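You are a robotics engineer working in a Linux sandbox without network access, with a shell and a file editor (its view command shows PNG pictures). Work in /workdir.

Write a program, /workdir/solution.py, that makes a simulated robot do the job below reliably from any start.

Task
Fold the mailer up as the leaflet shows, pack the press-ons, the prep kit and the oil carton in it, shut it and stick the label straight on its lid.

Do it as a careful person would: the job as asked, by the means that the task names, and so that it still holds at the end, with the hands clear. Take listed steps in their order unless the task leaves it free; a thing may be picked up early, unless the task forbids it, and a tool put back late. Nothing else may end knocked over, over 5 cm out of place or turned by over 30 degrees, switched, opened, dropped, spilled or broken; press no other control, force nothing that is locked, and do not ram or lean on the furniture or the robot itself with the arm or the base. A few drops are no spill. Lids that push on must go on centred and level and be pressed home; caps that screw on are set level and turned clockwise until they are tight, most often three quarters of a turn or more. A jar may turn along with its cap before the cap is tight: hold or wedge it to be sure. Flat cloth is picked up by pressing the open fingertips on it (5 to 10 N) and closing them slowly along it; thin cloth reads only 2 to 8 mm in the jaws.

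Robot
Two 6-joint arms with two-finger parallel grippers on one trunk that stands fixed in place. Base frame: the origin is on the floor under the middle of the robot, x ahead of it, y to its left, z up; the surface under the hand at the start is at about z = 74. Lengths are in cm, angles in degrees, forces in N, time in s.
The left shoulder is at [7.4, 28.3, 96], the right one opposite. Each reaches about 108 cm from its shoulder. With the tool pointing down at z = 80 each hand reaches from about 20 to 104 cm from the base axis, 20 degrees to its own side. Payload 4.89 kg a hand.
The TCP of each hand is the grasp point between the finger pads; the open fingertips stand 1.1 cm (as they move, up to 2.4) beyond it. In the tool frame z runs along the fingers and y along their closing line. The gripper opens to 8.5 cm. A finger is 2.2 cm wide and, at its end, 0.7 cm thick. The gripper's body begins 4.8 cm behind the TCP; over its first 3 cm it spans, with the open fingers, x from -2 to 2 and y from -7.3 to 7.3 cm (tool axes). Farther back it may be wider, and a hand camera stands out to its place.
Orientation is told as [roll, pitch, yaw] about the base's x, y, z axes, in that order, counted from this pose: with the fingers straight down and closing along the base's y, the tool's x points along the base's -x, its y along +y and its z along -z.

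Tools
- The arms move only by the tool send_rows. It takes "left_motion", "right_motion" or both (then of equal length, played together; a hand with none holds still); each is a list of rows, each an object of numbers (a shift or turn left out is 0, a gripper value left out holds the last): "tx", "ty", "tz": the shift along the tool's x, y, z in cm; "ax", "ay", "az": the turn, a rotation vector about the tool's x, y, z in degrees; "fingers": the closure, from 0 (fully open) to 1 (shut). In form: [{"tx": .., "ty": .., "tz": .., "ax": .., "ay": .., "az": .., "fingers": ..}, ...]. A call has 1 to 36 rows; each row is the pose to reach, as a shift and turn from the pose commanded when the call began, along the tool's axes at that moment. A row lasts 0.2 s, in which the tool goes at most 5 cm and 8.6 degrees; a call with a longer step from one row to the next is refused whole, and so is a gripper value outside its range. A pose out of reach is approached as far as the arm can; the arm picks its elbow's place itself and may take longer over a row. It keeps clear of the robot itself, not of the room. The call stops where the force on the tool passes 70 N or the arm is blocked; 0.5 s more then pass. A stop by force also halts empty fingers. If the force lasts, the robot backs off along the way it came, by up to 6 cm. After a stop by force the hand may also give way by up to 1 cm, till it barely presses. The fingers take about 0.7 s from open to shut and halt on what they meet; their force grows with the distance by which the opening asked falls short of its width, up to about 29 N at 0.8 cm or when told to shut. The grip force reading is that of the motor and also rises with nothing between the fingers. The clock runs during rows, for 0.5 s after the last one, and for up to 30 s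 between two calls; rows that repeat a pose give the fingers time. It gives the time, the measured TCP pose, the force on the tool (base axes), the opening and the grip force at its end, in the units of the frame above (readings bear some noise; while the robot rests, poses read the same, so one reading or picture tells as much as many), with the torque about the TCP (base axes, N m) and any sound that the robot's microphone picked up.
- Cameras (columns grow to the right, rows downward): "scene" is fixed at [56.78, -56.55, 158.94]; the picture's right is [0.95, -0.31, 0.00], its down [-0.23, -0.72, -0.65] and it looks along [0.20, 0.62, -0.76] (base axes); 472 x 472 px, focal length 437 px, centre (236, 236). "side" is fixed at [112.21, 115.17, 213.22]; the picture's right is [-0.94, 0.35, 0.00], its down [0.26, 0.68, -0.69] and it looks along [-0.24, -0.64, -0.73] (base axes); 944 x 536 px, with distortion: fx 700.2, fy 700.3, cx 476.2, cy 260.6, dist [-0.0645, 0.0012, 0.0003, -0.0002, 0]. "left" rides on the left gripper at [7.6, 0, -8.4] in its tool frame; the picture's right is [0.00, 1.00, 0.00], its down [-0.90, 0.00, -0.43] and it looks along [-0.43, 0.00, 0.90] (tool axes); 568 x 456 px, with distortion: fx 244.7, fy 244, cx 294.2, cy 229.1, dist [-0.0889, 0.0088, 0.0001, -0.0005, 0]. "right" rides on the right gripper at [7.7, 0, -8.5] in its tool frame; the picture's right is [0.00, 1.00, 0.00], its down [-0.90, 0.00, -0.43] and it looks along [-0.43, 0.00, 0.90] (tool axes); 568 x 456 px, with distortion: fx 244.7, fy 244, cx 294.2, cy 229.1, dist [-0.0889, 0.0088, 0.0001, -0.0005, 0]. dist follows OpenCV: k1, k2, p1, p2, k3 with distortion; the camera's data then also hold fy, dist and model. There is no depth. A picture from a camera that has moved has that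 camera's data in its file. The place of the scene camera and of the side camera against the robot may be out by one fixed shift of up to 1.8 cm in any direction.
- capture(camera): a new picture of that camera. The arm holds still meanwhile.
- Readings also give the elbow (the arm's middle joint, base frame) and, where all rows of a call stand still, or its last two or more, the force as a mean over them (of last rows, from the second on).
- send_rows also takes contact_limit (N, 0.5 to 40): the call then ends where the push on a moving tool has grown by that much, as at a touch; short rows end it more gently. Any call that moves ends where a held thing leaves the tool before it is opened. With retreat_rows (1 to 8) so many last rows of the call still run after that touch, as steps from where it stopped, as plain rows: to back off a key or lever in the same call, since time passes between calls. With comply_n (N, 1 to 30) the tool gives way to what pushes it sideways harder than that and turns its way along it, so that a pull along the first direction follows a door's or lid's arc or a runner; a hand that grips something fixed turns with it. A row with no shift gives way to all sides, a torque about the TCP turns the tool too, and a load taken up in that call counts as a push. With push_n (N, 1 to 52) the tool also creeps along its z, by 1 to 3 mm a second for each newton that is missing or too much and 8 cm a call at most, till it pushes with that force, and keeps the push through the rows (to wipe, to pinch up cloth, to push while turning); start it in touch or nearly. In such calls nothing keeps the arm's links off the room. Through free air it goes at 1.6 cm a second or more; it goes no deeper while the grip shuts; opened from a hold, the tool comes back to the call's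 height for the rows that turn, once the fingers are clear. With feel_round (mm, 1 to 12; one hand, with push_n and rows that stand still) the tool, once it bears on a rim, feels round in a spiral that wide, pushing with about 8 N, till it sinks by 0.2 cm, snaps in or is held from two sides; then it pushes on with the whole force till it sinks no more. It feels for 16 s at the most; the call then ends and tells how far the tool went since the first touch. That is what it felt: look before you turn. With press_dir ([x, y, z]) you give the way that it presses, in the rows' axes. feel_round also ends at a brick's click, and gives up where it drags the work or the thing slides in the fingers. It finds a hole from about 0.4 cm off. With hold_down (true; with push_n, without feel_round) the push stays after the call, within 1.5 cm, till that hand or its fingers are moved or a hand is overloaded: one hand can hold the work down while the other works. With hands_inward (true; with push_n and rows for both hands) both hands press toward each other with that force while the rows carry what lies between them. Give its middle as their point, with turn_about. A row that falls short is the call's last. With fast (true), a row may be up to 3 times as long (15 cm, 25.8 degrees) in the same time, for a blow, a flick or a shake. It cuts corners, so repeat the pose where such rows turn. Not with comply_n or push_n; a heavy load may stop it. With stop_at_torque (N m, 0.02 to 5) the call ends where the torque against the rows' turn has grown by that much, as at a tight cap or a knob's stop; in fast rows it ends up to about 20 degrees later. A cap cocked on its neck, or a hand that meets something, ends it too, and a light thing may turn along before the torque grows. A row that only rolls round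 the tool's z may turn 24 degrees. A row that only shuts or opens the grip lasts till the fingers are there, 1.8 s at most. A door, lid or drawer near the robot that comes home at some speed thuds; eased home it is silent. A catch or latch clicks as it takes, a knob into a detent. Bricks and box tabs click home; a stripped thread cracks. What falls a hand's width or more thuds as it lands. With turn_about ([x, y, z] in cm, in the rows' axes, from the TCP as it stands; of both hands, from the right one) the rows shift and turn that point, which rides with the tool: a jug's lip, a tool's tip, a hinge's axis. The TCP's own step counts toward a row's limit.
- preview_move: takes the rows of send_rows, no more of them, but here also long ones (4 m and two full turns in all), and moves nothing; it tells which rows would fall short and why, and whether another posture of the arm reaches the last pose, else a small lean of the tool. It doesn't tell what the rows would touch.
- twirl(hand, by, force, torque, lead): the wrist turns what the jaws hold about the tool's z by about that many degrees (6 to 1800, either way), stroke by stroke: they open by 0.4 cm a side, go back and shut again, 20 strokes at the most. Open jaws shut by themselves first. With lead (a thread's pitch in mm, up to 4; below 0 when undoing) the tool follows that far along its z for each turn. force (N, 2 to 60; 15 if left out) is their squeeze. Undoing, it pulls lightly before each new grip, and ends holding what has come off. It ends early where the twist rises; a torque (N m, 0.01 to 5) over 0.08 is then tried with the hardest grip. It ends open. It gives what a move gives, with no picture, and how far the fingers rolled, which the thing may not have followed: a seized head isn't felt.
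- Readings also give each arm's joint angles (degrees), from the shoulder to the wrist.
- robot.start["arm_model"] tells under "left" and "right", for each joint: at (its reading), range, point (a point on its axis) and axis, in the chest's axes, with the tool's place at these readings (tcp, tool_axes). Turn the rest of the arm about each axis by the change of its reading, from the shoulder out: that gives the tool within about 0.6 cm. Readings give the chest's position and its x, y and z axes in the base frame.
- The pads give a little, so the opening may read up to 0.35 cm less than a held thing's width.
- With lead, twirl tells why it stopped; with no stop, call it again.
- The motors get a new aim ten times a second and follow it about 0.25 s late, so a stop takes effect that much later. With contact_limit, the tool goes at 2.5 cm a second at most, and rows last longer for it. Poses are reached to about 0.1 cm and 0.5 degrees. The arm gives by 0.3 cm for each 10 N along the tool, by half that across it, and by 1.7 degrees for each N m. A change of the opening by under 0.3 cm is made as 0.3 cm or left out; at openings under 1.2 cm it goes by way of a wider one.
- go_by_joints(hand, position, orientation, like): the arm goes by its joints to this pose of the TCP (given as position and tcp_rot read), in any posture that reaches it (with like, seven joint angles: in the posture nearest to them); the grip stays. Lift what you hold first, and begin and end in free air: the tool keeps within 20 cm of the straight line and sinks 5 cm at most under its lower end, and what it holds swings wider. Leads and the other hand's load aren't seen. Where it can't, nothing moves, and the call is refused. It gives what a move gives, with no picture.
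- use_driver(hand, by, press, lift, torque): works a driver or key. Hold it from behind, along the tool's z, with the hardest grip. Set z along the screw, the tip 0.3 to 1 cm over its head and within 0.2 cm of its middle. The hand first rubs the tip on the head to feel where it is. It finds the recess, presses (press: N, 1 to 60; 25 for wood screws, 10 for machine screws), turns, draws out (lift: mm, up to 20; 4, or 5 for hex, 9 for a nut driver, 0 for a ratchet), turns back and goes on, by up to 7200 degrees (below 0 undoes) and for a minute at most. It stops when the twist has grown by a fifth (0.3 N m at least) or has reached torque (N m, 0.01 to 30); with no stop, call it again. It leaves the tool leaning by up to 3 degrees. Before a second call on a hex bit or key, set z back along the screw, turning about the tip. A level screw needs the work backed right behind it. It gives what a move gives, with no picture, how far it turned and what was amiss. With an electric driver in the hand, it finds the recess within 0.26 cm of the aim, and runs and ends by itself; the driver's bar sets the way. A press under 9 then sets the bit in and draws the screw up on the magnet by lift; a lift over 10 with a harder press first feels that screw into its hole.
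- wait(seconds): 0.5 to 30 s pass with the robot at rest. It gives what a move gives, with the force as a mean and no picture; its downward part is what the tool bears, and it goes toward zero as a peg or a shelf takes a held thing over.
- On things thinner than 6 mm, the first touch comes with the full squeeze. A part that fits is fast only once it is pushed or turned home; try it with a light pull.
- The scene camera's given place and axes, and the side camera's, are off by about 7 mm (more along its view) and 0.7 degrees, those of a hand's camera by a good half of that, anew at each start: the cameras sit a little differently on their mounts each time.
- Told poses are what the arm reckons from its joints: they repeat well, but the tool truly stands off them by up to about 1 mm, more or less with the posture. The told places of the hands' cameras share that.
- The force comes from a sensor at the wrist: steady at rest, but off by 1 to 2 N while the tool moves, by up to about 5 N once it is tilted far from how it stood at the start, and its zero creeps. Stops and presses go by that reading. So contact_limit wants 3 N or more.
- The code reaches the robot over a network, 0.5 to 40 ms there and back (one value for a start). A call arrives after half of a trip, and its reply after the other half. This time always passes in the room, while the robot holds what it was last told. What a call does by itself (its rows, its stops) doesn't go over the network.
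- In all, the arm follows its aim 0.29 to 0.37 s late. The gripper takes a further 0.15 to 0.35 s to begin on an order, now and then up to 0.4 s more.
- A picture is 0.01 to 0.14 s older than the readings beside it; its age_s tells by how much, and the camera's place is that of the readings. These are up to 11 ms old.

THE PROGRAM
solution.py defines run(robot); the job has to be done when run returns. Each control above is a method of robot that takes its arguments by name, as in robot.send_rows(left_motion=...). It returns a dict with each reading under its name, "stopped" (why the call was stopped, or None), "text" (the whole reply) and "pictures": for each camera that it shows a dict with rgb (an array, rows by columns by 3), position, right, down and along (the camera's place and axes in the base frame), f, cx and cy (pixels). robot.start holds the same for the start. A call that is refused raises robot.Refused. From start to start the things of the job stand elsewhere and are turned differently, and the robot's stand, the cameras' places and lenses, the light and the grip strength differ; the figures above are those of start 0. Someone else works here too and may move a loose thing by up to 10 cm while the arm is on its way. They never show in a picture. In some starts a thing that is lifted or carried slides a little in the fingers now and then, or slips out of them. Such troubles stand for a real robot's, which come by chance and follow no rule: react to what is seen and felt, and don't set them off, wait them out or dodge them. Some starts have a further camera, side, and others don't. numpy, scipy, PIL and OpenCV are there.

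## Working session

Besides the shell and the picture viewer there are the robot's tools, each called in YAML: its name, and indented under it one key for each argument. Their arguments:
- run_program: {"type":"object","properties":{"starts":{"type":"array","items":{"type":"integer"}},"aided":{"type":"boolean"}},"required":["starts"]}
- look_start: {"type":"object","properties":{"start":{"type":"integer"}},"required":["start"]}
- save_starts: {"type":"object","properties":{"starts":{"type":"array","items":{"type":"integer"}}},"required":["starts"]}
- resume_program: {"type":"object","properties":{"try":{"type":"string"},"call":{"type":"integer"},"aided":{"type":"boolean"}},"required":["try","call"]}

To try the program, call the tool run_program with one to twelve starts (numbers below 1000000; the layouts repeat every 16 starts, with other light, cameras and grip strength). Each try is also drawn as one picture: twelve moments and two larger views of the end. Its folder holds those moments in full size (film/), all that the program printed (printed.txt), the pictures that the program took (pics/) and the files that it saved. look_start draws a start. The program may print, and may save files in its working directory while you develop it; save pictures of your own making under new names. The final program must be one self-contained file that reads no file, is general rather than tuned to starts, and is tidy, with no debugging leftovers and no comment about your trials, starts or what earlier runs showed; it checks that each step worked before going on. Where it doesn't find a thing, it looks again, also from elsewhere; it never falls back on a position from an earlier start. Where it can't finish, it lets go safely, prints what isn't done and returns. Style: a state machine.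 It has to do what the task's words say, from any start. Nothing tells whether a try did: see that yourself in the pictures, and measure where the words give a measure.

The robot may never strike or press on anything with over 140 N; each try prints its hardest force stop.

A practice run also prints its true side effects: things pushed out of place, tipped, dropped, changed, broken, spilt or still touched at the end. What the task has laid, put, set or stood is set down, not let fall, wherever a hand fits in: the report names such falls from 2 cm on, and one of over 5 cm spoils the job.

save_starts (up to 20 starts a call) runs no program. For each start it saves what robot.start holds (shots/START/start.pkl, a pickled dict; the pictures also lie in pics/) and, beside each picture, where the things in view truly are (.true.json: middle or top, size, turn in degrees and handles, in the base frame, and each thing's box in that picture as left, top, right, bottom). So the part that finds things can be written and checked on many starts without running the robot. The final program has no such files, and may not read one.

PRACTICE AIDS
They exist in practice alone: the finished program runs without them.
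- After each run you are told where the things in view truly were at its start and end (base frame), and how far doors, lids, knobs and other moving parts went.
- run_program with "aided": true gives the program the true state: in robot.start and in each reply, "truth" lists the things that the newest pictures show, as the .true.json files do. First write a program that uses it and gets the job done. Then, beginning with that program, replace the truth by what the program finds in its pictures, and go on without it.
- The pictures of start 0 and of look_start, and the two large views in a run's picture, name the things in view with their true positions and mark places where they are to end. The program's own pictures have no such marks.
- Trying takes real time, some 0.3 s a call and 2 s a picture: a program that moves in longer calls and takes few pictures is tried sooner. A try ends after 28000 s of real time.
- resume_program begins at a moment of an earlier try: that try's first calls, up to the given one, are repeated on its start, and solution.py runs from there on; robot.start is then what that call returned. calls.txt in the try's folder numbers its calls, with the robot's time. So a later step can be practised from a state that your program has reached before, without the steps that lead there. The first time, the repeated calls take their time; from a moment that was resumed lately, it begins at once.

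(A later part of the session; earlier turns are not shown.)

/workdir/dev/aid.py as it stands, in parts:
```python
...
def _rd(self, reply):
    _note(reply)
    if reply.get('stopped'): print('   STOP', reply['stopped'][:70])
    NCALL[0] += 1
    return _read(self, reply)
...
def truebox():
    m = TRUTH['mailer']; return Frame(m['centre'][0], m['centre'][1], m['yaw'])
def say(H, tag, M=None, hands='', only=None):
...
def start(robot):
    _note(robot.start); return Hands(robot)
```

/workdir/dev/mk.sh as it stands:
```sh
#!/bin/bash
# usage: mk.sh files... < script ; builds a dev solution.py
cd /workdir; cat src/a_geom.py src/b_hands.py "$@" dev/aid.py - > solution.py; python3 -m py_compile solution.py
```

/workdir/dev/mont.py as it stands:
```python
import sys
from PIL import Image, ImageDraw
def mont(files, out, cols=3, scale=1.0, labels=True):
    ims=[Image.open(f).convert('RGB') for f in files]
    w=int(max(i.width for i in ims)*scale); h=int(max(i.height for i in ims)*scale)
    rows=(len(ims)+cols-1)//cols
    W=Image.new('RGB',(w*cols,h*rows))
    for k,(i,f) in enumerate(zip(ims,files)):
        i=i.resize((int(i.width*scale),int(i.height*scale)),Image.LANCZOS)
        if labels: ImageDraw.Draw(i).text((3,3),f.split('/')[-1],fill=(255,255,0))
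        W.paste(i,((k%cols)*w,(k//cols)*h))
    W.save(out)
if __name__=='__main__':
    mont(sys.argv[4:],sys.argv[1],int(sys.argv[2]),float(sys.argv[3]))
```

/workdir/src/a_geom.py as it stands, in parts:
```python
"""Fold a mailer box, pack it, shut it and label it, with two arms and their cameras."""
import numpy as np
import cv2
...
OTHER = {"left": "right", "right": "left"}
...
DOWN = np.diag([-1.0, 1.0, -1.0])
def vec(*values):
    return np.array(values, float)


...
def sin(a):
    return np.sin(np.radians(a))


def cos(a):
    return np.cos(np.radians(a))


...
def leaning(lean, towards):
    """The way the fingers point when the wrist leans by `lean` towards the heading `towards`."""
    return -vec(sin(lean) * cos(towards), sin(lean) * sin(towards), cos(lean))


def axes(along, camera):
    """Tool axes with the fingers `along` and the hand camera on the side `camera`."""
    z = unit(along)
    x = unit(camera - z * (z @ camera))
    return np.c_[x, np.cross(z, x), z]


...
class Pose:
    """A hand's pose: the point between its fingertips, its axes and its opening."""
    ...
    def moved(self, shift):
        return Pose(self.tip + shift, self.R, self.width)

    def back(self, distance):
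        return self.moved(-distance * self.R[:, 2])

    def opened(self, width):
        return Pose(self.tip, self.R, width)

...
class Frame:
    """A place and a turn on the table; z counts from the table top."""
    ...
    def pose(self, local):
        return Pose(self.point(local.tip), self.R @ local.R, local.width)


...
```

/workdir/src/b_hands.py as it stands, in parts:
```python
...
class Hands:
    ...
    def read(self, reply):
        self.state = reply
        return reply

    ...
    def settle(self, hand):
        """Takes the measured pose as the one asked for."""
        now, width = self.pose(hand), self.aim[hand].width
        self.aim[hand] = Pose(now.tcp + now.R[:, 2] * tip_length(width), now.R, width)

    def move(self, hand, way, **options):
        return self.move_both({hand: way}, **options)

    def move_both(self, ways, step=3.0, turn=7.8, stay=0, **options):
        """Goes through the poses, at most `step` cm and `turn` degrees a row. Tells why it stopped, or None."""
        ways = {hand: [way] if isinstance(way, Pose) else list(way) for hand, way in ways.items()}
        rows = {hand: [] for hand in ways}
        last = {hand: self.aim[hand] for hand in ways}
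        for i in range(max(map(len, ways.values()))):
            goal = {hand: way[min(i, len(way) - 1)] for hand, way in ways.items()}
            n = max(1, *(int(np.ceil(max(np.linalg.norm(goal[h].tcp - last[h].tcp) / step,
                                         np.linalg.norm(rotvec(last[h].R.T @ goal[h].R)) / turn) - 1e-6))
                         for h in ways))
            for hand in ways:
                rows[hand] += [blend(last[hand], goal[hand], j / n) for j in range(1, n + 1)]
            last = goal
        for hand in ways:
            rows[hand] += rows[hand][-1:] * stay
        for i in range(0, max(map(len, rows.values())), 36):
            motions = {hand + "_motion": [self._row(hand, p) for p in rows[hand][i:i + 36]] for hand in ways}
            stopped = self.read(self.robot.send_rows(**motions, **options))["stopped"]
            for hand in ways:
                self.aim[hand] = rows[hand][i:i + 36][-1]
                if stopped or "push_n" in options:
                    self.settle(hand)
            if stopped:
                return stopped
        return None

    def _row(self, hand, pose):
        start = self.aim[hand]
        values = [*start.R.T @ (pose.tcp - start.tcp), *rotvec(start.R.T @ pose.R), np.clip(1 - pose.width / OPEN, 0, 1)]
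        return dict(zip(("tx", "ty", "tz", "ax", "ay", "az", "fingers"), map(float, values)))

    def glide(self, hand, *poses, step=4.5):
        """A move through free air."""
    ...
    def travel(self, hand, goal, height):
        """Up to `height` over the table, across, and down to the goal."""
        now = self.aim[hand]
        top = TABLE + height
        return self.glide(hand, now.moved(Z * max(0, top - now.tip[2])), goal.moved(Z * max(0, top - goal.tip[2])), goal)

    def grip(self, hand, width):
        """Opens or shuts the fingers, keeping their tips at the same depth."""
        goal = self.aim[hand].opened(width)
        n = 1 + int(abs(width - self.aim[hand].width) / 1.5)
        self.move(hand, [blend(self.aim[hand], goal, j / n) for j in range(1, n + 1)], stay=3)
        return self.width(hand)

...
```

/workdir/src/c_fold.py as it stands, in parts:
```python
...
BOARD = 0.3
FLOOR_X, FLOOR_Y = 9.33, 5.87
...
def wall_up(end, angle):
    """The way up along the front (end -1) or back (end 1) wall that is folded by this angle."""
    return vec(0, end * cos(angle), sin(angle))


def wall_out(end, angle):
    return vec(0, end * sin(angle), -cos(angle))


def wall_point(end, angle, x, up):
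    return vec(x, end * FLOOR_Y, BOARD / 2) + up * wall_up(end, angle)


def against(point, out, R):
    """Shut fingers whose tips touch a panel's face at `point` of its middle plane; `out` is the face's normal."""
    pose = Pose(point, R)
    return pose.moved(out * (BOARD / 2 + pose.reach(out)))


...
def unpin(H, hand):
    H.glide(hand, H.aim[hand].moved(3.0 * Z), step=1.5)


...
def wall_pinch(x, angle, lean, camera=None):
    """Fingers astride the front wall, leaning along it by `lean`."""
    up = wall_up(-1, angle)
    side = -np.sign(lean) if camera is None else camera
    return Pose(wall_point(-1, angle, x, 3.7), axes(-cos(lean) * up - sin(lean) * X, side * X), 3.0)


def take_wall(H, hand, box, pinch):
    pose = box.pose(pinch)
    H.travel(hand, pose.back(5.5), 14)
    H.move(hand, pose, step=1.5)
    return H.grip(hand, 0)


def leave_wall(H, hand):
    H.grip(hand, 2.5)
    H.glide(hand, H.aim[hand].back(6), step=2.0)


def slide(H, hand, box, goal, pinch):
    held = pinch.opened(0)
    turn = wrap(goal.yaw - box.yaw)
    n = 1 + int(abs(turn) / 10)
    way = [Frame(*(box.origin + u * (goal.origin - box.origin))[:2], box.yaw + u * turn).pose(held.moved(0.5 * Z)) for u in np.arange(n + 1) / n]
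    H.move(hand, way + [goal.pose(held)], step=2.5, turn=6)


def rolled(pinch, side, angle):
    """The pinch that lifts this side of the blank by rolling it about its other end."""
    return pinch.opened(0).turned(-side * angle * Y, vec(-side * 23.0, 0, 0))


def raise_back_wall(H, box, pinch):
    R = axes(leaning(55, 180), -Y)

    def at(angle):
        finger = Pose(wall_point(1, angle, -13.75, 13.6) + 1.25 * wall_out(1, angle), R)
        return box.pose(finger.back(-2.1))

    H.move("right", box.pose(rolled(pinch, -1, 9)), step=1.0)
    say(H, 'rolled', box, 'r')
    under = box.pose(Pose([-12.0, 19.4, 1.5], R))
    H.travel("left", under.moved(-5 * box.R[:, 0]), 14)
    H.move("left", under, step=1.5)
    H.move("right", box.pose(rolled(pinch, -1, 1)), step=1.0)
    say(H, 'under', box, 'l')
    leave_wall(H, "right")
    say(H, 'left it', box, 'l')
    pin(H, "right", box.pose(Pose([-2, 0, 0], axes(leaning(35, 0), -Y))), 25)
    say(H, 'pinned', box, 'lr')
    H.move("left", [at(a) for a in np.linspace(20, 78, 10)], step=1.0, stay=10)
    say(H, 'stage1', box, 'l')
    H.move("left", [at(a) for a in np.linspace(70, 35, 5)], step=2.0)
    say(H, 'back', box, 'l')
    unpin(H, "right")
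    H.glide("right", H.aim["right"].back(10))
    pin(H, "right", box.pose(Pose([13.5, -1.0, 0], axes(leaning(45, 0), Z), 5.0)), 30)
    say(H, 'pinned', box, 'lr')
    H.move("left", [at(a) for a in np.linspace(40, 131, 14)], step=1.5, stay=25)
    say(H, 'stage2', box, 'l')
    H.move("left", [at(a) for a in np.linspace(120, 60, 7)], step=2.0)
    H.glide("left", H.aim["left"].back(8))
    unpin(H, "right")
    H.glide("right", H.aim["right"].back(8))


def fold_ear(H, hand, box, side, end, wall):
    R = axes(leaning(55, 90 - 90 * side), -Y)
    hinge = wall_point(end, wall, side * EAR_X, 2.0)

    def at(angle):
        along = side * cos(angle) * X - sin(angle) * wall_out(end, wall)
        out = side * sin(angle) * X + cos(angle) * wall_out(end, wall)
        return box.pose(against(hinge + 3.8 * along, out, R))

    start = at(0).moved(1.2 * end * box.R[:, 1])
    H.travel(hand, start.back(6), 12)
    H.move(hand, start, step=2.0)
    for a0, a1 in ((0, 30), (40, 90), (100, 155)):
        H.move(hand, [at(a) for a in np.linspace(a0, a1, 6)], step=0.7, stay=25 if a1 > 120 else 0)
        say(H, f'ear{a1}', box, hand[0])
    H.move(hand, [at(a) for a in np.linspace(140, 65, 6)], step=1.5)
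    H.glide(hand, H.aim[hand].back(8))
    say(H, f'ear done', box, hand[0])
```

```bash
cd /workdir && python3 - <<'E'
s=open('src/b_hands.py').read()
i=s.index('        for i in range(0, max(map(len, rows.values())), 36):'); j=s.index('    def _row')
s=s[:i]+'''        done, total = 0, max(map(len, rows.values()))
        while done < total:
            part = {hand: rows[hand][done:done + 36] for hand in ways}
            motions = {hand + "_motion": [self._row(hand, p) for p in part[hand]] for hand in ways}
            stopped = self.read(self.robot.send_rows(**motions, **options))["stopped"]
            row = re.search(r"in row (\\d+)", stopped or "")
            count = int(row.group(1)) if row else min(36, total - done)
            for hand in ways:
                self.aim[hand] = part[hand][min(count, len(part[hand])) - 1]
                if stopped or "push_n" in options:
                    self.settle(hand)
            if stopped and (carrying or "left the tool" not in stopped):
                return stopped
            done += count
            if stopped and done < total:
                rest = {hand: rows[hand][done:] for hand in ways}
                return self.move_both(rest, step, turn, **options)
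        return None

'''+s[j:]
s=s.replace("stay=0, **options):\n        \"\"\"Goes","stay=0, carrying=False, **options):\n        \"\"\"Goes")
open('src/b_hands.py','w').write(s)
s=open('src/a_geom.py').read().replace("import numpy as np","import re\n\nimport numpy as np")
open('src/a_geom.py','w').write(s)
s=open('src/c_fold.py').read()
s=s.replace("wall_point(1, angle, -13.75, 13.6)","wall_point(1, angle, -7.7, 19.6)").replace("Pose([-12.0, 19.4, 1.5], R)","Pose([-5.6, 25.4, 1.4], R)").replace("rolled(pinch, -1, 9)","rolled(pinch, -1, 11)").replace("Pose([13.5, -1.0, 0], axes(leaning(45, 0), Z), 5.0)","Pose([14.5, -1.0, 0], axes(leaning(50, 0), Z), 5.0)")
s=s.replace("np.linspace(20, 78, 10)], step=1.0","np.linspace(14, 78, 10)], step=1.2")
open('src/c_fold.py','w').write(s)
s=open('dev/aid.py').read().replace("reply['stopped'][:70]","reply['stopped'][8:62]").replace("if reply.get('stopped'):","if reply.get('stopped') and 'changed by' not in reply['stopped']:")
open('dev/aid.py','w').write(s)
E
sed -n '/^def run/,$p' solution.py > /tmp/r.py; dev/mk.sh src/c_fold.py < /tmp/r.py
```

```text
(no output)
```

resume_program:
  try: "014_start6"
  call: 17
  aided: true

```text
start 6: the program ran to its end; ended at 220 s after 68 calls; force stops 0; side effects: none; picture: runs/016_start6/film.png
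truly, at the start (base frame, cm): mailer middle [60.0, -4.8, 74.1], turned -90.0 degrees; press-ons middle [89.5, 20.9, 74.8], turned -73.0 degrees; mailer inside top [60.4, -4.8, 74.3], turned -90.0 degrees; prep kit middle [70.0, 26.8, 74.8], turned -135.0 degrees; oil carton middle [57.3, 30.6, 74.9], turned 19.0 degrees; label middle [70.9, -39.2, 81.5], turned -85.0 degrees; mailer right back ear middle [69.1, -16.4, 74.1], turned to 0.0 degrees (shut 90.0, open 0.0); label feeder middle [73.7, -39.0, 77.7], turned -85.0 degrees; mailer right inner wall middle [60.0, -24.5, 74.1], turned to 0.0 degrees (shut 90.0, open 0.0); mailer right wall top middle [60.0, -21.0, 74.1], turned to 0.0 degrees (shut 90.0, open 0.0); mailer right outer wall middle [60.0, -17.4, 74.1], turned to -0.0 degrees (shut 90.0, open 0.0); mailer right lid wing middle [78.2, -15.4, 74.1], turned to 0.0 degrees (shut 90.0, open 0.0); mailer left inner wall middle [60.0, 14.9, 74.1], turned to 0.0 degrees (shut 90.0, open 0.0); mailer back wall middle [69.2, -4.8, 74.1], turned to -0.0 degrees (shut 90.0, open 0.0); mailer right front ear middle [51.0, -16.4, 74.1], turned to -0.0 degrees (shut 90.0, open 0.0); mailer left wall top middle [60.0, 11.4, 74.1], turned to 0.0 degrees (shut 90.0, open 0.0)
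truly, at the end (base frame, cm): mailer middle [60.1, -5.6, 74.1], turned -93.0 degrees; press-ons middle [89.5, 20.9, 74.8], turned -73.0 degrees; mailer inside top [60.5, -5.6, 74.3], turned -93.0 degrees; prep kit middle [70.0, 26.8, 74.8], turned -135.0 degrees; oil carton middle [57.3, 30.6, 74.9], turned 19.0 degrees; label middle [70.9, -39.2, 81.5], turned -85.0 degrees; mailer right inner wall middle [59.2, -25.3, 74.2], turned to 0.5 degrees (shut 90.0, open 0.0); mailer right wall top middle [59.3, -21.7, 74.2], turned to 0.9 degrees (shut 90.0, open 0.0); mailer left front ear middle [56.3, 3.7, 77.9], turned to 87.1 degrees (shut 90.0, open 0.0); mailer right back ear middle [64.4, -15.0, 78.1], turned to 85.5 degrees (shut 90.0, open 0.0); mailer right outer wall middle [59.5, -18.2, 74.2], turned to 0.0 degrees (shut 90.0, open 0.0); mailer right lid wing middle [70.5, -16.7, 85.4], turned to 1.0 degrees (shut 90.0, open 0.0); mailer right front ear middle [55.4, -14.4, 77.9], turned to 89.2 degrees (shut 90.0, open 0.0); mailer left outer wall middle [60.7, 7.0, 74.2], turned to 0.2 degrees (shut 90.0, open 0.0); mailer left back ear middle [65.3, 3.5, 78.1], turned to 82.5 degrees (shut 90.0, open 0.0); mailer front wall middle [53.3, -5.2, 77.2], turned to 74.0 degrees (shut 90.0, open 0.0)
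truly, parts that move: mailer right back ear turns from 90 (shut) to 0 (open) degrees: 0 at the start, -0.1 to 147.4 on the way, 85.5 at the end; mailer right inner wall turns from 90 (shut) to 0 (open) degrees: 0 at the start, 0 to 0.6 on the way, 0.5 at the end; mailer right wall top turns from 90 (shut) to 0 (open) degrees: 0 at the start, 0 to 1.2 on the way, 0.9 at the end; mailer right outer wall turns from 90 (shut) to 0 (open) degrees: -0 at the start, -0.1 to 2.1 on the way, 0 at the end; mailer right lid wing turns from 90 (shut) to 0 (open) degrees: 0 at the start, 0 to 1.2 on the way, 1 at the end; mailer left inner wall turns from 90 (shut) to 0 (open) degrees: 0 at the start, 0 to 0 on the way, 0 at the end; mailer back wall turns from 90 (shut) to 0 (open) degrees: -0 at the start, -0 to 74.9 on the way, 66.9 at the end; mailer right front ear turns from 90 (shut) to 0 (open) degrees: -0 at the start, -0 to 153.7 on the way, 89.2 at the end
 74.1] -92 t0 | bw=35 fw=73
[pinned] c22 t=97 L[-5.97,22.54,9.18] F[-2.1,-1.0,-0.9] w0.00 R[14.55,-0.93,1.06] F[-1.3,-4.7,29.1] w5.12 | [60.0, -5.5, 74.1] -92 t0 | fw=73
[stage2] c24 t=109 L[-5.86,-6.17,14.47] F[-2.0,-0.3,-0.8] w0.00 | [60.0, -5.5, 74.2] -92 t0 | lid=6
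   STOP in row 2 (right hand): the held thing left the tool; t
[back] c28 t=116 | [60.0, -5.5, 74.1] -92 t0 | 
0.33
[pinched] c31 t=123 R[4.52,-6.19,3.95] F[-1.1,-2.0,3.5] w0.33 | [60.0, -5.7, 74.1] -92 t0 | bw=68 fw=85
[ear30] c34 t=130 L[-12.94,-5.29,2.15] F[-2.3,-2.7,-0.7] w0.00 | [60.2, -5.9, 74.2] -93 t0 | bw=68 fw=84 lfe=23
[ear90] c35 t=133 L[-9.62,-2.26,2.46] F[-3.0,-1.8,-1.1] w0.00 | [60.1, -5.9, 74.2] -92 t0 | bw=68 fw=84 lfe=82
[ear155] c36 t=140 L[-6.09,-3.27,2.36] F[-2.9,-0.7,-1.0] w0.00 | [60.0, -5.9, 74.1] -92 t0 | bw=68 fw=85 lfe=150
[ear done] c38 t=143 L[-18.07,-3.04,6.97] F[-1.8,-1.2,-0.7] w0.00 | [60.0, -5.8, 74.1] -92 t0 | bw=68 fw=85 lfe=87
[ear30] c41 t=149 L[-13.03,5.79,2.26] F[-2.2,0.7,-1.1] w0.00 | [59.9, -5.7, 74.2] -91 t1 | fw=86 lbe=22 lfe=87
[ear90] c42 t=152 L[-9.66,2.73,3.08] F[-3.4,-0.4,-1.3] w0.00 | [60.0, -5.8, 74.1] -92 t0 | bw=75 fw=85 lbe=83 lfe=87
[ear155] c43 t=159 L[-6.1,3.82,2.82] F[-2.7,-1.7,-0.2] w0.00 | [60.1, -5.9, 74.1] -92 t0 | bw=66 fw=85 lbe=143 lfe=87
[ear done] c45 t=162 L[-18.12,3.48,7.45] F[-2.3,-0.9,-1.4] w0.00 | [60.0, -5.8, 74.1] -92 t0 | fw=85 lbe=83 lfe=87
0.28
[pinched] c51 t=176 L[-4.54,-6.21,3.91] F[-1.7,-1.8,2.4] w0.28 | [60.1, -5.7, 74.2] -92 t0 | bw=65 fw=85 lbe=82 lfe=87
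[ear30] c54 t=183 R[13.0,-5.25,2.25] F[-0.6,-4.7,1.2] w0.00 | [60.2, -5.6, 74.2] -91 t0 | fw=85 lbe=82 lfe=87 rfe=24
[ear90] c55 t=186 R[9.63,-2.14,2.51] F[0.1,-3.4,1.9] w0.00 | [60.1, -5.6, 74.1] -91 t0 | fw=85 lbe=82 lfe=87 rfe=88
[ear155] c56 t=193 R[6.1,-3.19,2.4] F[-0.5,-2.4,1.4] w0.00 | [60.0, -5.7, 74.2] -92 t0 | bw=65 fw=85 lbe=82 lfe=87 rfe=154
[ear done] c58 t=196 R[18.1,-2.99,7.02] F[-0.7,-3.5,1.5] w0.00 | [60.0, -5.7, 74.2] -92 t0 | fw=85 lbe=82 lfe=87 rfe=89
[ear30] c61 t=201 R[13.05,5.75,2.22] F[-1.2,-1.5,1.6] w0.00 | [59.8, -5.8, 74.2] -93 t1 | fw=86 lbe=82 lfe=87 rbe=22 rfe=89
[ear90] c62 t=204 R[9.62,2.73,3.11] F[-0.3,-2.6,1.8] w0.00 | [60.0, -5.7, 74.2] -92 t0 | fw=85 lbe=82 lfe=87 rbe=89 rfe=89
[ear155] c63 t=212 R[6.08,3.83,2.77] F[-0.7,-3.7,2.1] w0.00 | [60.1, -5.6, 74.1] -92 t0 | bw=67 fw=85 lbe=82 lfe=87 rbe=147 rfe=89
[ear done] c65 t=215 R[18.14,3.46,7.47] F[-0.8,-2.9,1.5] w0.00 | [60.0, -5.7, 74.1] -92 t0 | fw=85 lbe=82 lfe=87 rbe=86
```

```bash
cd /workdir && head -12 runs/016_start6/printed.txt; ls runs/016_start6/film; python3 dev/mont.py v/a.png 2 1.5 runs/016_start6/film/*end*
```

```text
0.28
[pinched] c4 t=54 R[2.54,-6.68,3.89] F[-0.7,-0.4,1.9] w0.28 | [60.5, -4.8, 74.1] -89 t0 | fw=78
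[carried] c5 t=55 R[2.48,-6.68,3.87] F[-1.3,-1.5,2.5] w0.28 | [60.0, -4.9, 74.2] -90 t0 | fw=78
[rolled] c6 t=57 R[3.63,-6.73,7.66] F[-0.5,-2.0,-0.3] w0.28 | [59.9, -5.3, 78.0] -90 t11 | fw=74 row=2
[under] c9 t=63 L[-5.63,25.4,1.44] F[-2.9,-1.1,-1.8] w0.00 | [60.1, -5.1, 75.0] -91 t5 | bw=2 fw=83
[left it] c11 t=68 L[-5.6,25.39,1.44] F[-2.3,-0.7,-1.2] w0.00 | [60.2, -5.4, 74.7] -91 t6 | bw=2 fw=73
[pinned] c14 t=75 L[-5.62,25.37,1.48] F[-3.0,-0.3,-1.9] w0.00 R[-1.95,0.07,0.41] F[-1.4,-7.6,26.5] w0.00 | [60.1, -5.5, 74.1] -92 t0 | bw=7 fw=73 lid=5
[stage1] c16 t=84 L[-5.91,11.0,17.85] F[-2.1,0.0,-1.8] w0.00 | [60.1, -5.5, 74.1] -92 t0 | bw=73 fw=73 lid=10
[back] c17 t=87 L[-5.97,22.55,9.2] F[-2.3,-0.8,-0.9] w0.00 | [60.1, -5.5, 74.1] -92 t0 | bw=35 fw=73
[pinned] c22 t=97 L[-5.97,22.54,9.18] F[-2.1,-1.0,-0.9] w0.00 R[14.55,-0.93,1.06] F[-1.3,-4.7,29.1] w5.12 | [60.0, -5.5, 74.1] -92 t0 | fw=73
[stage2] c24 t=109 L[-5.86,-6.17,14.47] F[-2.0,-0.3,-0.8] w0.00 | [60.0, -5.5, 74.2] -92 t0 | lid=6
   STOP in row 2 (right hand): the held thing left the tool; t
00_40s.png
01_51s.png
02_62s.png
03_74s.png
04_89s.png
05_105s.png
06_119s.png
07_140s.png
08_159s.png
09_181s.png
10_204s.png
11_220s.pngTraceback (most recent call last):
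  File "/workdir/dev/mont.py", line 14, in <module>
    mont(sys.argv[4:],sys.argv[1],int(sys.argv[2]),float(sys.argv[3]))
    ~~~~^^^^^^^^^^^^^^^^^^^^^^^^^^^^^^^^^^^^^^^^^^^^^^^^^^^^^^^^^^^^^^
  File "/workdir/dev/mont.py", line 4, in mont
    ims=[Image.open(f).convert('RGB') for f in files]
         ~~~~~~~~~~^^^
    fp = builtins.open(filename, "rb")
FileNotFoundError: [Errno 2] No such file or directory: 'runs/016_start6/film/*end*'
```

View /workdir/runs/016_start6/film.png

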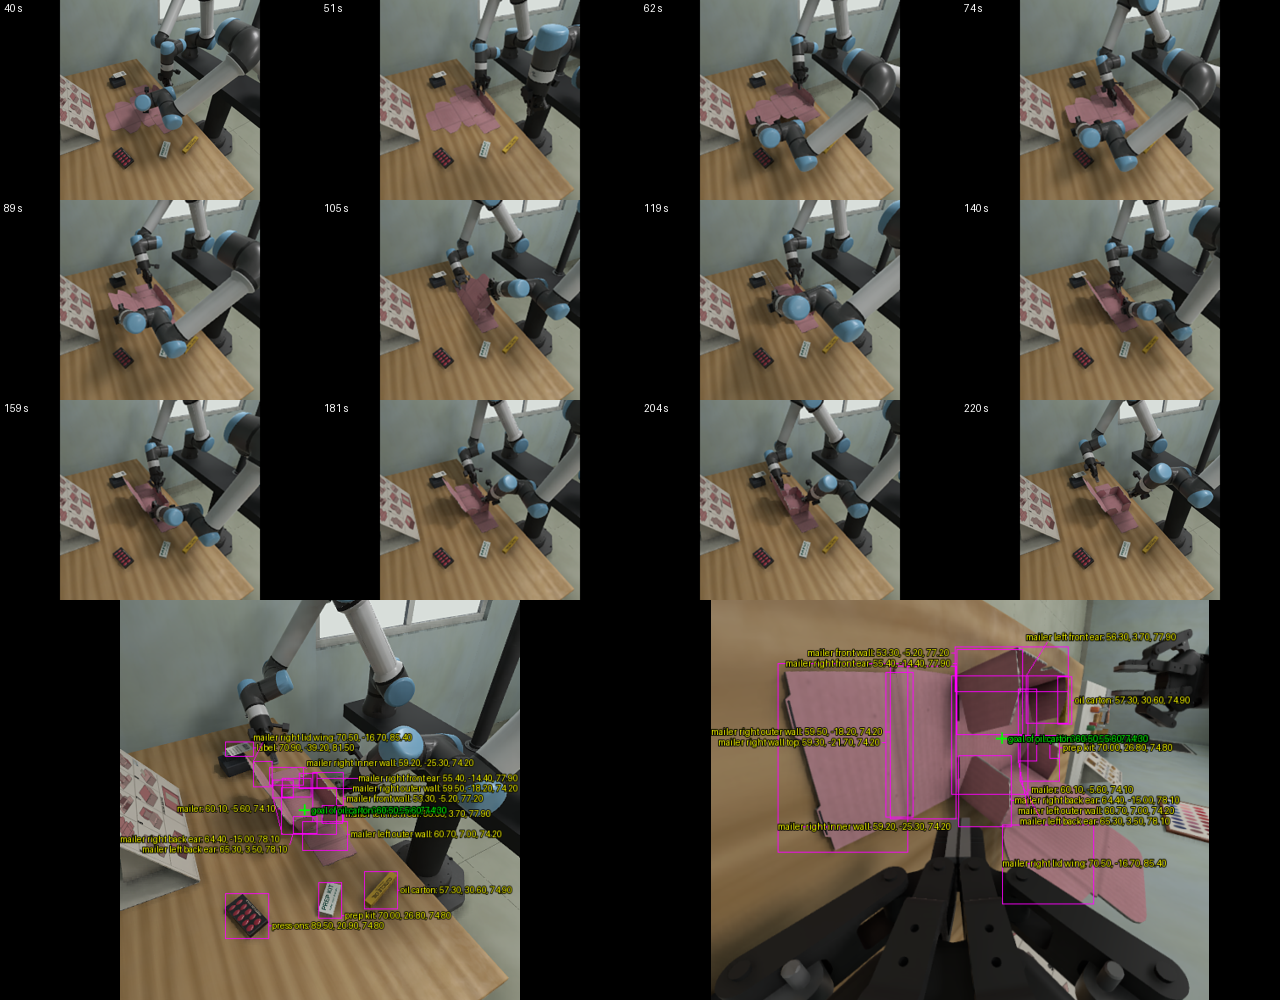

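```bash
cd /workdir && cat >> src/c_fold.py <<'E'


def lock_side(H, hand, box, side, pinch):
    holder, out, y = OTHER[hand], side * X, -0.5

    def tool(lean):
        return axes(leaning(lean, 90 - 90 * side), -Y)

    def rising(angle):
        along, under = cos(angle) * out + sin(angle) * Z, sin(angle) * out - cos(angle) * Z
        return against(vec(side * FLOOR_X, y, BOARD / 2) + 11.8 * along, under, tool(50))

    def rolling(angle, lean, width):
        along, face = cos(angle) * Z - sin(angle) * out, sin(angle) * Z + cos(angle) * out
        finger = against(vec(side * np.interp(angle, [0, 60], [9.33, 8.8]), y, 6.75) + np.interp(angle, [0, 90], [5.0, 4.2]) * along, face, tool(lean))
        return Pose(finger.tip + (width / 2) * (cos(lean) * out - sin(lean) * Z), finger.R, width)

    def astride(inner, outer, z):
        return Pose([side * (inner + outer) / 2, y, z], tool(0), outer - inner)

    H.move(holder, box.pose(rolled(pinch, side, 5)), step=1.0)
    under = box.pose(Pose([side * 21.0, y, 1.0], tool(50)))
    H.travel(hand, under.moved(4 * box.R @ out), 12)
    H.move(hand, under, step=1.5)
    H.move(holder, box.pose(pinch.opened(0)), step=1.0)
    say(H, 'under', box, hand[0])
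    for a in ((15, 30, 45, 60), (70, 80), (90,)):
        H.move(hand, [box.pose(rising(a)) for a in a], step=1.2)
        say(H, f'rise{a[-1]}', box, hand[0])
    for way in ([rolling(15, 42, 0), rolling(30, 34, 1.5)], [rolling(45, 25, 3), rolling(60, 16, 4.5)], [rolling(75, 8, 5.5), rolling(90, 0, 5.5)],
                [astride(5.0, 10.3, 5.6), astride(5.4, 9.8, 4.6)], [astride(5.9, 9.6, 3.7), astride(6.6, 9.55, 3.2)], [astride(7.6, 9.5, 3.1)], [astride(9.0, 9.0, 3.1)]):
        H.move(hand, [box.pose(p) for p in way], step=0.6, turn=4, stay=2)
        say(H, f'roll', box, hand[0])
        t = H.state['text']
        if 'click' in t or 'sound' in t or 'micro' in t: print(t[-200:])
    H.grip(hand, 3.0)
    say(H, f'open', box, hand[0])
    H.glide(hand, H.aim[hand].back(8))
E
dev/mk.sh src/c_fold.py <<'E'
def run(robot):
    H = start(robot); box = truebox()
    for hand, side in (('left', -1), ('right', 1)):
        box = truebox()
        pinch = wall_pinch(-4.5 * side, 86, -35 * side)
        H.glide(hand, H.aim[hand].moved(8 * Z))
        print(take_wall(H, OTHER[hand], box, pinch)); say(H, 'pinched', box, OTHER[hand][0])
        lock_side(H, hand, box, side, pinch)
        leave_wall(H, OTHER[hand])
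        H.glide(OTHER[hand], H.aim[OTHER[hand]].back(5))
        break
    print(list(H.state))
E
```

```text
(no output)
```

resume_program:
  try: "016_start6"
  call: 85
  aided: true

```text
start 6: the program ran to its end; ended at 265 s after 23 calls; force stops 0; side effects: none; picture: runs/017_start6/film.png
truly, at the start (base frame, cm): mailer middle [60.0, -4.8, 74.1], turned -90.0 degrees; press-ons middle [89.5, 20.9, 74.8], turned -73.0 degrees; mailer inside top [60.4, -4.8, 74.3], turned -90.0 degrees; prep kit middle [70.0, 26.8, 74.8], turned -135.0 degrees; oil carton middle [57.3, 30.6, 74.9], turned 19.0 degrees; label middle [70.9, -39.2, 81.5], turned -85.0 degrees; mailer right back ear middle [69.1, -16.4, 74.1], turned to 0.0 degrees (shut 90.0, open 0.0); label feeder middle [73.7, -39.0, 77.7], turned -85.0 degrees; mailer right inner wall middle [60.0, -24.5, 74.1], turned to 0.0 degrees (shut 90.0, open 0.0); mailer right wall top middle [60.0, -21.0, 74.1], turned to 0.0 degrees (shut 90.0, open 0.0); mailer right outer wall middle [60.0, -17.4, 74.1], turned to -0.0 degrees (shut 90.0, open 0.0); mailer right lid wing middle [78.2, -15.4, 74.1], turned to 0.0 degrees (shut 90.0, open 0.0); mailer left inner wall middle [60.0, 14.9, 74.1], turned to 0.0 degrees (shut 90.0, open 0.0); mailer back wall middle [69.2, -4.8, 74.1], turned to -0.0 degrees (shut 90.0, open 0.0); mailer right front ear middle [51.0, -16.4, 74.1], turned to -0.0 degrees (shut 90.0, open 0.0); mailer left wall top middle [60.0, 11.4, 74.1], turned to 0.0 degrees (shut 90.0, open 0.0)
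truly, at the end (base frame, cm): mailer middle [60.2, -5.9, 74.1], turned -92.0 degrees; press-ons middle [89.5, 20.9, 74.8], turned -73.0 degrees; mailer inside top [60.6, -5.9, 74.3], turned -92.0 degrees; prep kit middle [70.0, 26.8, 74.8], turned -135.0 degrees; oil carton middle [57.3, 30.6, 74.9], turned 19.0 degrees; label middle [70.9, -39.2, 81.5], turned -85.0 degrees; mailer left inner wall middle [60.6, 5.5, 82.0], turned to 62.0 degrees (shut 90.0, open 0.0); mailer left wall top middle [60.6, 7.7, 79.5], turned to 24.5 degrees (shut 90.0, open 0.0); mailer left front ear middle [56.3, 3.4, 77.9], turned to 87.2 degrees (shut 90.0, open 0.0); mailer left back ear middle [65.3, 3.3, 78.1], turned to 82.6 degrees (shut 90.0, open 0.0); mailer left outer wall middle [60.6, 5.5, 76.7], turned to 50.1 degrees (shut 90.0, open 0.0); mailer right front ear middle [55.7, -14.8, 77.9], turned to 89.0 degrees (shut 90.0, open 0.0); mailer left lid wing middle [71.5, 4.4, 85.3], turned to 0.2 degrees (shut 90.0, open 0.0); mailer lid middle [71.2, -6.2, 85.3], turned to 0.1 degrees (shut 90.0, open 0.0); mailer front wall middle [53.4, -5.7, 77.2], turned to 74.0 degrees (shut 90.0, open 0.0); mailer back wall middle [67.5, -6.1, 77.1], turned to 65.4 degrees (shut 90.0, open 0.0)
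truly, parts that move: mailer right back ear turns from 90 (shut) to 0 (open) degrees: 0 at the start, -0.1 to 147.4 on the way, 85.3 at the end; mailer right inner wall turns from 90 (shut) to 0 (open) degrees: 0 at the start, 0 to 0.6 on the way, 0.5 at the end; mailer right wall top turns from 90 (shut) to 0 (open) degrees: 0 at the start, 0 to 1.2 on the way, 0.9 at the end; mailer right outer wall turns from 90 (shut) to 0 (open) degrees: -0 at the start, -0.1 to 4.8 on the way, 0.2 at the end; mailer right lid wing turns from 90 (shut) to 0 (open) degrees: 0 at the start, 0 to 1.2 on the way, 1 at the end; mailer left inner wall turns from 90 (shut) to 0 (open) degrees: 0 at the start, 0 to 107.3 on the way, 62 at the end; mailer back wall turns from 90 (shut) to 0 (open) degrees: -0 at the start, -0 to 74.9 on the way, 65.4 at the end; mailer right front ear turns from 90 (shut) to 0 (open) degrees: -0 at the start, -0 to 153.7 on the way, 89 at the end
0.28
[pinched] c4 t=230 R[4.55,-6.15,3.89] F[-0.8,-2.4,3.8] w0.28 | [60.1, -5.7, 74.2] -93 t0 | bw=65 fw=86 lbe=82 lfe=87 rbe=85 rfe=89
[under] c8 t=237 L[-21.02,-0.54,1.01] F[-2.6,-0.8,-1.0] w0.00 | [60.2, -5.7, 74.2] -93 t0 | fw=86 lbe=82 lfe=87 liw=5 low=10 lwt=5 rbe=85 rfe=89
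[rise60] c9 t=240 L[-15.95,-0.49,9.87] F[-2.5,-1.1,-1.3] w0.00 | [60.2, -5.7, 74.2] -93 t0 | fw=86 lbe=82 lfe=87 liw=6 low=54 lwt=7 rbe=85 rfe=89
[rise80] c10 t=242 L[-12.04,-0.49,11.62] F[-2.7,-0.9,-1.0] w0.00 | [60.2, -5.8, 74.2] -93 t0 | fw=86 lbe=82 lfe=87 liw=5 low=73 lwt=6 rbe=85 rfe=89
[rise90] c11 t=243 L[-9.92,-0.49,11.9] F[-3.0,-1.7,-1.1] w0.00 | [60.2, -5.8, 74.2] -93 t0 | fw=86 lbe=86 lfe=89 liw=5 low=84 lwt=6 rbe=85 rfe=89
[roll] c12 t=246 L[-7.74,-0.46,10.65] F[-3.7,-0.4,-0.4] w1.48 | [60.2, -5.8, 74.2] -93 t0 | fw=86 lbe=92 lfe=91 liw=13 low=90 lwt=16 rbe=85 rfe=89
[roll] c13 t=248 L[-7.2,-0.49,8.72] F[-0.9,0.2,1.4] w4.47 | [60.2, -5.8, 74.1] -93 t0 | fw=86 lbe=97 lfe=91 liw=13 low=90 lwt=47 rbe=85 rfe=89
[roll] c14 t=250 L[-7.28,-0.46,6.97] F[0.2,0.2,2.2] w5.53 | [60.2, -5.8, 74.1] -93 t0 | fw=86 lbe=98 lfe=90 liw=41 low=90 lwt=52 rbe=85 rfe=89
[roll] c15 t=252 L[-7.43,-0.48,5.01] F[1.7,-0.4,8.6] w4.55 | [60.2, -5.8, 74.1] -93 t0 | bw=65 fw=86 lbe=90 lfe=89 liw=92 low=89 lwt=30 rbe=85 rfe=89
[roll] c16 t=253 L[-7.51,-0.44,4.76] F[7.0,-7.6,33.6] w3.75 | [60.2, -5.8, 74.1] -93 t0 | bw=65 fw=86 lbe=89 lfe=89 liw=105 low=89 lwt=22 rbe=85 rfe=89
[roll] c17 t=255 L[-7.6,-0.43,4.75] F[17.8,-5.6,32.7] w3.73 | [60.2, -5.7, 74.1] -93 t0 | bw=65 fw=86 lbe=89 lfe=89 liw=106 low=89 lwt=21 rbe=85 rfe=89
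[roll] c18 t=256 L[-7.83,-0.42,4.69] F[22.3,-3.6,31.1] w3.67 | [60.2, -5.5, 74.1] -93 t0 | bw=65 fw=85 lbe=89 lfe=90 liw=107 low=89 lwt=20 rbe=85 rfe=89
[open] c19 t=259 L[-7.86,-0.45,4.75] F[22.8,-5.2,31.2] w3.65 | [60.2, -5.5, 74.1] -93 t0 | bw=65 fw=85 lbe=89 lfe=90 liw=107 low=89 lwt=20 rbe=85 rfe=89
   STOP in row 2 (left hand): the held thing left the tool; th
['stopped', 'text', 'clock', 'left_position', 'left_tcp_rot', 'left_ft_force', 'left_moment', 'left_width', 'left_grasp_force', 'left_joint angles', 'left_elbow', 'right_position', 'right_tcp_rot', 'right_ft_force', 'right_moment', 'right_width', 'right_grasp_force', 'right_joint angles', 'right_elbow', "right joints allow a turn about the tool's z of", 'chest position', 'chest axes', 'truth', 'pictures']
```

```bash
cd /workdir
python3 - <<'E'
s=open('src/c_fold.py').read()
s=s.replace("Pose([14.5, -1.0, 0], axes(leaning(50, 0), Z), 5.0)","Pose([18.0, -1.0, 0], axes(leaning(45, 0), Z), 5.0)")
s=s.replace("""    H.glide("left", H.aim["left"].back(8))
    unpin(H, "right")
    H.glide("right", H.aim["right"].back(8))
""","""    H.glide("left", H.aim["left"].back(12))
    overfold(H, box, 1, 62, 156)
    overfold(H, box, -1, 68, 154)
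    unpin(H, "right")
    H.glide("right", H.aim["right"].back(8))


def overfold(H, box, end, start, last):
    def at(angle):
        up, out = wall_up(end, angle), wall_out(end, angle)
        R = axes(X - np.interp(angle, [70, 150], [0.55, 0.1]) * up - np.interp(angle, [70, 150], [0.32, 0.8]) * out, out)
        return box.pose(against(wall_point(end, angle, -6.0, 4.6), out, R))

    first = at(start)
    H.travel("left", first.moved(-11 * box.R[:, 0]), 14)
    H.move("left", first, step=2.0)
    say(H, 'behind', box, 'l')
    for a0, a1 in ((start, 120), (125, 135), (140, 145), (150, last)):
        H.move("left", [at(a) for a in np.linspace(a0, a1, 2 + (a1 - a0) // 10)], step=0.6, turn=6, stay=25 if a1 == last else 0)
        say(H, f'over{a1}', box, 'l')
    H.move("left", [at(a) for a in np.linspace(last, 76, 9)], step=1.5)
    H.glide("left", H.aim["left"].moved(-11 * box.R[:, 0]))
    say(H, 'rest', box, 'l')
""")
open('src/c_fold.py','w').write(s)
E
dev/mk.sh src/c_fold.py <<'E'
def run(robot):
    H = start(robot); box = truebox()
    H.travel('left', Pose([55, 35, 100], DOWN), 20)
    goal = Frame(60, -5, -90)
    pinch = wall_pinch(2.5, 78, 20, -1)
    print(take_wall(H, 'right', box, pinch)); say(H, 'pinched', box, 'r')
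    slide(H, 'right', box, goal, pinch); say(H, 'carried', goal, 'r')
    raise_back_wall(H, goal, pinch)
    say(H, 'back')
E
```

```text
(no output)
```

resume_program:
  try: "014_start6"
  call: 17
  aided: true

```text
start 6: the program ran to its end; ended at 170 s after 44 calls; force stops 0; side effects: none; picture: runs/018_start6/film.png
truly, at the start (base frame, cm): mailer middle [60.0, -4.8, 74.1], turned -90.0 degrees; press-ons middle [89.5, 20.9, 74.8], turned -73.0 degrees; mailer inside top [60.4, -4.8, 74.3], turned -90.0 degrees; prep kit middle [70.0, 26.8, 74.8], turned -135.0 degrees; oil carton middle [57.3, 30.6, 74.9], turned 19.0 degrees; label middle [70.9, -39.2, 81.5], turned -85.0 degrees; mailer right back ear middle [69.1, -16.4, 74.1], turned to 0.0 degrees (shut 90.0, open 0.0); label feeder middle [73.7, -39.0, 77.7], turned -85.0 degrees; mailer right inner wall middle [60.0, -24.5, 74.1], turned to 0.0 degrees (shut 90.0, open 0.0); mailer right wall top middle [60.0, -21.0, 74.1], turned to 0.0 degrees (shut 90.0, open 0.0); mailer right outer wall middle [60.0, -17.4, 74.1], turned to -0.0 degrees (shut 90.0, open 0.0); mailer right lid wing middle [78.2, -15.4, 74.1], turned to 0.0 degrees (shut 90.0, open 0.0); mailer left inner wall middle [60.0, 14.9, 74.1], turned to 0.0 degrees (shut 90.0, open 0.0); mailer back wall middle [69.2, -4.8, 74.1], turned to -0.0 degrees (shut 90.0, open 0.0); mailer right front ear middle [51.0, -16.4, 74.1], turned to -0.0 degrees (shut 90.0, open 0.0); mailer left wall top middle [60.0, 11.4, 74.1], turned to 0.0 degrees (shut 90.0, open 0.0)
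truly, at the end (base frame, cm): mailer middle [60.1, -5.7, 74.2], turned -93.0 degrees; press-ons middle [89.5, 20.9, 74.8], turned -73.0 degrees; mailer inside top [60.5, -5.7, 74.3], turned -93.0 degrees; prep kit middle [70.0, 26.8, 74.8], turned -135.0 degrees; oil carton middle [57.3, 30.6, 74.9], turned 19.0 degrees; label middle [70.9, -39.2, 81.5], turned -85.0 degrees; mailer left front ear middle [54.1, 6.2, 77.2], turned to -8.7 degrees (shut 90.0, open 0.0); mailer right inner wall middle [59.2, -25.4, 74.1], turned to 0.8 degrees (shut 90.0, open 0.0); mailer left inner wall middle [61.0, 14.0, 74.2], turned to -0.0 degrees (shut 90.0, open 0.0); mailer left wall top middle [60.8, 10.5, 74.2], turned to -0.0 degrees (shut 90.0, open 0.0); mailer right wall top middle [59.3, -21.8, 74.2], turned to -0.8 degrees (shut 90.0, open 0.0); mailer left outer wall middle [60.7, 6.9, 74.2], turned to 0.3 degrees (shut 90.0, open 0.0); mailer right outer wall middle [59.5, -18.2, 74.2], turned to -0.0 degrees (shut 90.0, open 0.0); mailer right lid wing middle [66.4, -16.6, 86.4], turned to 1.0 degrees (shut 90.0, open 0.0); mailer right front ear middle [53.0, -16.9, 77.2], turned to -8.7 degrees (shut 90.0, open 0.0); mailer right back ear middle [66.2, -17.5, 77.2], turned to -11.5 degrees (shut 90.0, open 0.0)
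truly, parts that move: mailer right back ear turns from 90 (shut) to 0 (open) degrees: 0 at the start, -27.8 to 0 on the way, -11.5 at the end; mailer right inner wall turns from 90 (shut) to 0 (open) degrees: 0 at the start, 0 to 1.8 on the way, 0.8 at the end; mailer right wall top turns from 90 (shut) to 0 (open) degrees: 0 at the start, -1 to 2.7 on the way, -0.8 at the end; mailer right outer wall turns from 90 (shut) to 0 (open) degrees: -0 at the start, -0.2 to 2.2 on the way, -0 at the end; mailer right lid wing turns from 90 (shut) to 0 (open) degrees: 0 at the start, 0 to 1.1 on the way, 1 at the end; mailer left inner wall turns from 90 (shut) to 0 (open) degrees: 0 at the start, -0.1 to 0 on the way, -0 at the end; mailer back wall turns from 90 (shut) to 0 (open) degrees: -0 at the start, -0 to 148.3 on the way, 86.3 at the end; mailer right front ear turns from 90 (shut) to 0 (open) degrees: -0 at the start, -22.9 to -0 on the way, -8.7 at the end
w=78
[carried] c5 t=55 R[2.54,-6.69,3.84] F[-1.5,-1.1,1.1] w0.28 | [60.0, -5.0, 74.2] -90 t0 | fw=78
[rolled] c6 t=56 R[3.59,-6.7,7.64] F[-1.4,-1.2,0.7] w0.28 | [59.9, -5.4, 78.1] -90 t11 | fw=74 row=2
[under] c9 t=63 L[-5.62,25.45,1.41] F[-2.9,-1.6,-1.3] w0.00 | [60.0, -5.2, 75.0] -91 t5 | bw=2 fw=83
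[left it] c11 t=67 L[-5.59,25.46,1.4] F[-2.3,-1.3,-1.2] w0.00 | [60.1, -5.4, 74.7] -91 t5 | bw=2 fw=74
[pinned] c14 t=75 L[-5.61,25.43,1.44] F[-2.7,-0.6,-1.7] w0.00 R[-1.97,0.0,0.4] F[-0.7,-7.0,25.8] w0.00 | [60.0, -5.6, 74.1] -92 t0 | bw=7 fw=73 lid=5
[stage1] c16 t=84 L[-6.04,11.14,17.85] F[-2.0,0.2,-1.3] w0.00 | [60.0, -5.6, 74.1] -92 t0 | bw=72 fw=73 lid=10
[back] c17 t=87 L[-5.97,22.68,9.18] F[-2.3,-0.7,-1.0] w0.00 | [60.0, -5.6, 74.1] -92 t0 | bw=34 fw=73
[pinned] c22 t=97 L[-6.03,22.63,9.18] F[-2.3,-1.1,-0.8] w0.00 R[17.98,-0.96,0.97] F[-4.8,-2.7,28.6] w5.12 | [59.9, -5.6, 74.2] -92 t0 | 
[stage2] c24 t=109 L[-6.11,-6.11,14.47] F[-3.5,-0.5,-0.1] w0.00 | [59.9, -5.7, 75.7] -92 t7 | lid=7 rbe=-3 riw=2 row=2 rwt=3
[behind] c28 t=124 L[-5.98,9.05,3.67] F[-2.4,-1.8,-0.5] w0.00 | [59.9, -5.6, 74.2] -92 t0 | bw=74
[over120] c29 t=127 L[-6.09,4.55,4.73] F[-2.7,0.1,0.0] w0.00 | [59.9, -5.6, 74.2] -92 t0 | bw=121
[over135] c30 t=128 L[-6.07,3.45,4.25] F[-3.0,0.8,1.6] w0.00 | [59.9, -5.6, 74.2] -92 t0 | bw=135
[over145] c31 t=130 L[-6.03,2.9,4.1] F[-1.2,5.3,7.4] w0.00 | [59.8, -5.6, 74.2] -92 t0 | bw=139 lbe=-5 rbe=-5
[over156] c32 t=136 L[-6.02,2.22,3.52] F[-1.6,2.6,10.9] w0.00 | [59.8, -5.6, 74.1] -92 t0 | bw=148 lbe=-28 rbe=-28
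[rest] c34 t=141 L[-17.05,8.11,4.36] F[-2.4,-1.8,-0.8] w0.00 | [59.8, -5.6, 74.2] -92 t0 | lbe=-8 rbe=-12
[behind] c36 t=150 L[-5.98,-8.72,3.89] F[-3.2,-0.7,-1.7] w0.00 | [59.8, -5.6, 74.2] -92 t0 | fw=73 rbe=-12
[over120] c37 t=154 L[-5.93,-4.57,4.62] F[-1.5,-3.2,-0.2] w0.00 | [59.8, -5.6, 74.2] -92 t0 | fw=120 lbe=-8 rbe=-12
[over135] c38 t=155 L[-5.93,-3.43,4.12] F[-2.1,-3.8,0.1] w0.00 | [59.8, -5.6, 74.2] -92 t0 | fw=134 lbe=-8 rbe=-12
[over145] c39 t=156 L[-5.85,-2.86,3.94] F[1.0,-7.1,6.8] w0.00 | [59.9, -5.6, 74.1] -92 t0 | fw=139 lbe=-8 lfe=-4 rbe=-12 rfe=-4
[over154] c40 t=162 L[-5.89,-2.21,3.51] F[-0.2,-3.1,10.0] w0.00 | [60.1, -5.7, 74.1] -93 t0 | fw=146 lbe=-8 lfe=-23 rbe=-12 rfe=-23
[rest] c42 t=168 L[-16.94,-8.14,4.35] F[-2.4,-0.9,-2.0] w0.00 | [60.1, -5.7, 74.2] -93 t0 | lfe=-9 rbe=-12 rfe=-9
   STOP in row 2 (right hand): the held thing left the tool; t
[back] c44 t=170 | [60.1, -5.7, 74.2] -93 t0 | lfe=-9 rbe=-12 rfe=-9
```

```bash
cd /workdir && python3 - <<'E'
s=open('src/c_fold.py').read()
s=s.replace("overfold(H, box, 1, 62, 156)","overfold(H, box, 1, 62, 162)").replace("overfold(H, box, -1, 68, 154)","overfold(H, box, -1, 68, 162)")
s=s.replace("for a0, a1 in ((start, 120), (125, 135), (140, 145), (150, last)):","for a0, a1 in ((start, last),):")
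s=s.replace("start = at(0).moved(1.2 * end * box.R[:, 1])","start = at(0).moved(2.2 * end * box.R[:, 1])")
s=s.replace("for a0, a1 in ((0, 30), (40, 90), (100, 155)):","for a0, a1 in ((0, 158),):").replace("for a in np.linspace(a0, a1, 6)], step=0.7","for a in np.linspace(a0, a1, 16)], step=0.8")
s=s.replace("np.linspace(40, 131, 14)","np.linspace(40, 126, 14)")
open('src/c_fold.py','w').write(s)
E
dev/mk.sh src/c_fold.py <<'E'
def run(robot):
    H = start(robot); box = truebox()
    H.travel('left', Pose([55, 35, 100], DOWN), 20)
    goal = Frame(60, -5, -90)
    pinch = wall_pinch(2.5, 78, 20, -1)
    take_wall(H, 'right', box, pinch)
    slide(H, 'right', box, goal, pinch)
    raise_back_wall(H, goal, pinch)
    say(H, 'back')
    for hand, side in (('left', -1), ('right', 1)):
        box = truebox()
        pinch = wall_pinch(-4.5 * side, 89, -35 * side)
        take_wall(H, OTHER[hand], box, pinch); say(H, 'pinched', box, OTHER[hand][0])
        fold_ear(H, hand, box, side, -1, 89)
        fold_ear(H, hand, box, side, 1, 88)
        if side == 1: break
        leave_wall(H, OTHER[hand])
        H.glide(OTHER[hand], H.aim[OTHER[hand]].back(5))
    lock_side(H, hand, box, side, pinch)
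E
```

```text
(no output)
```

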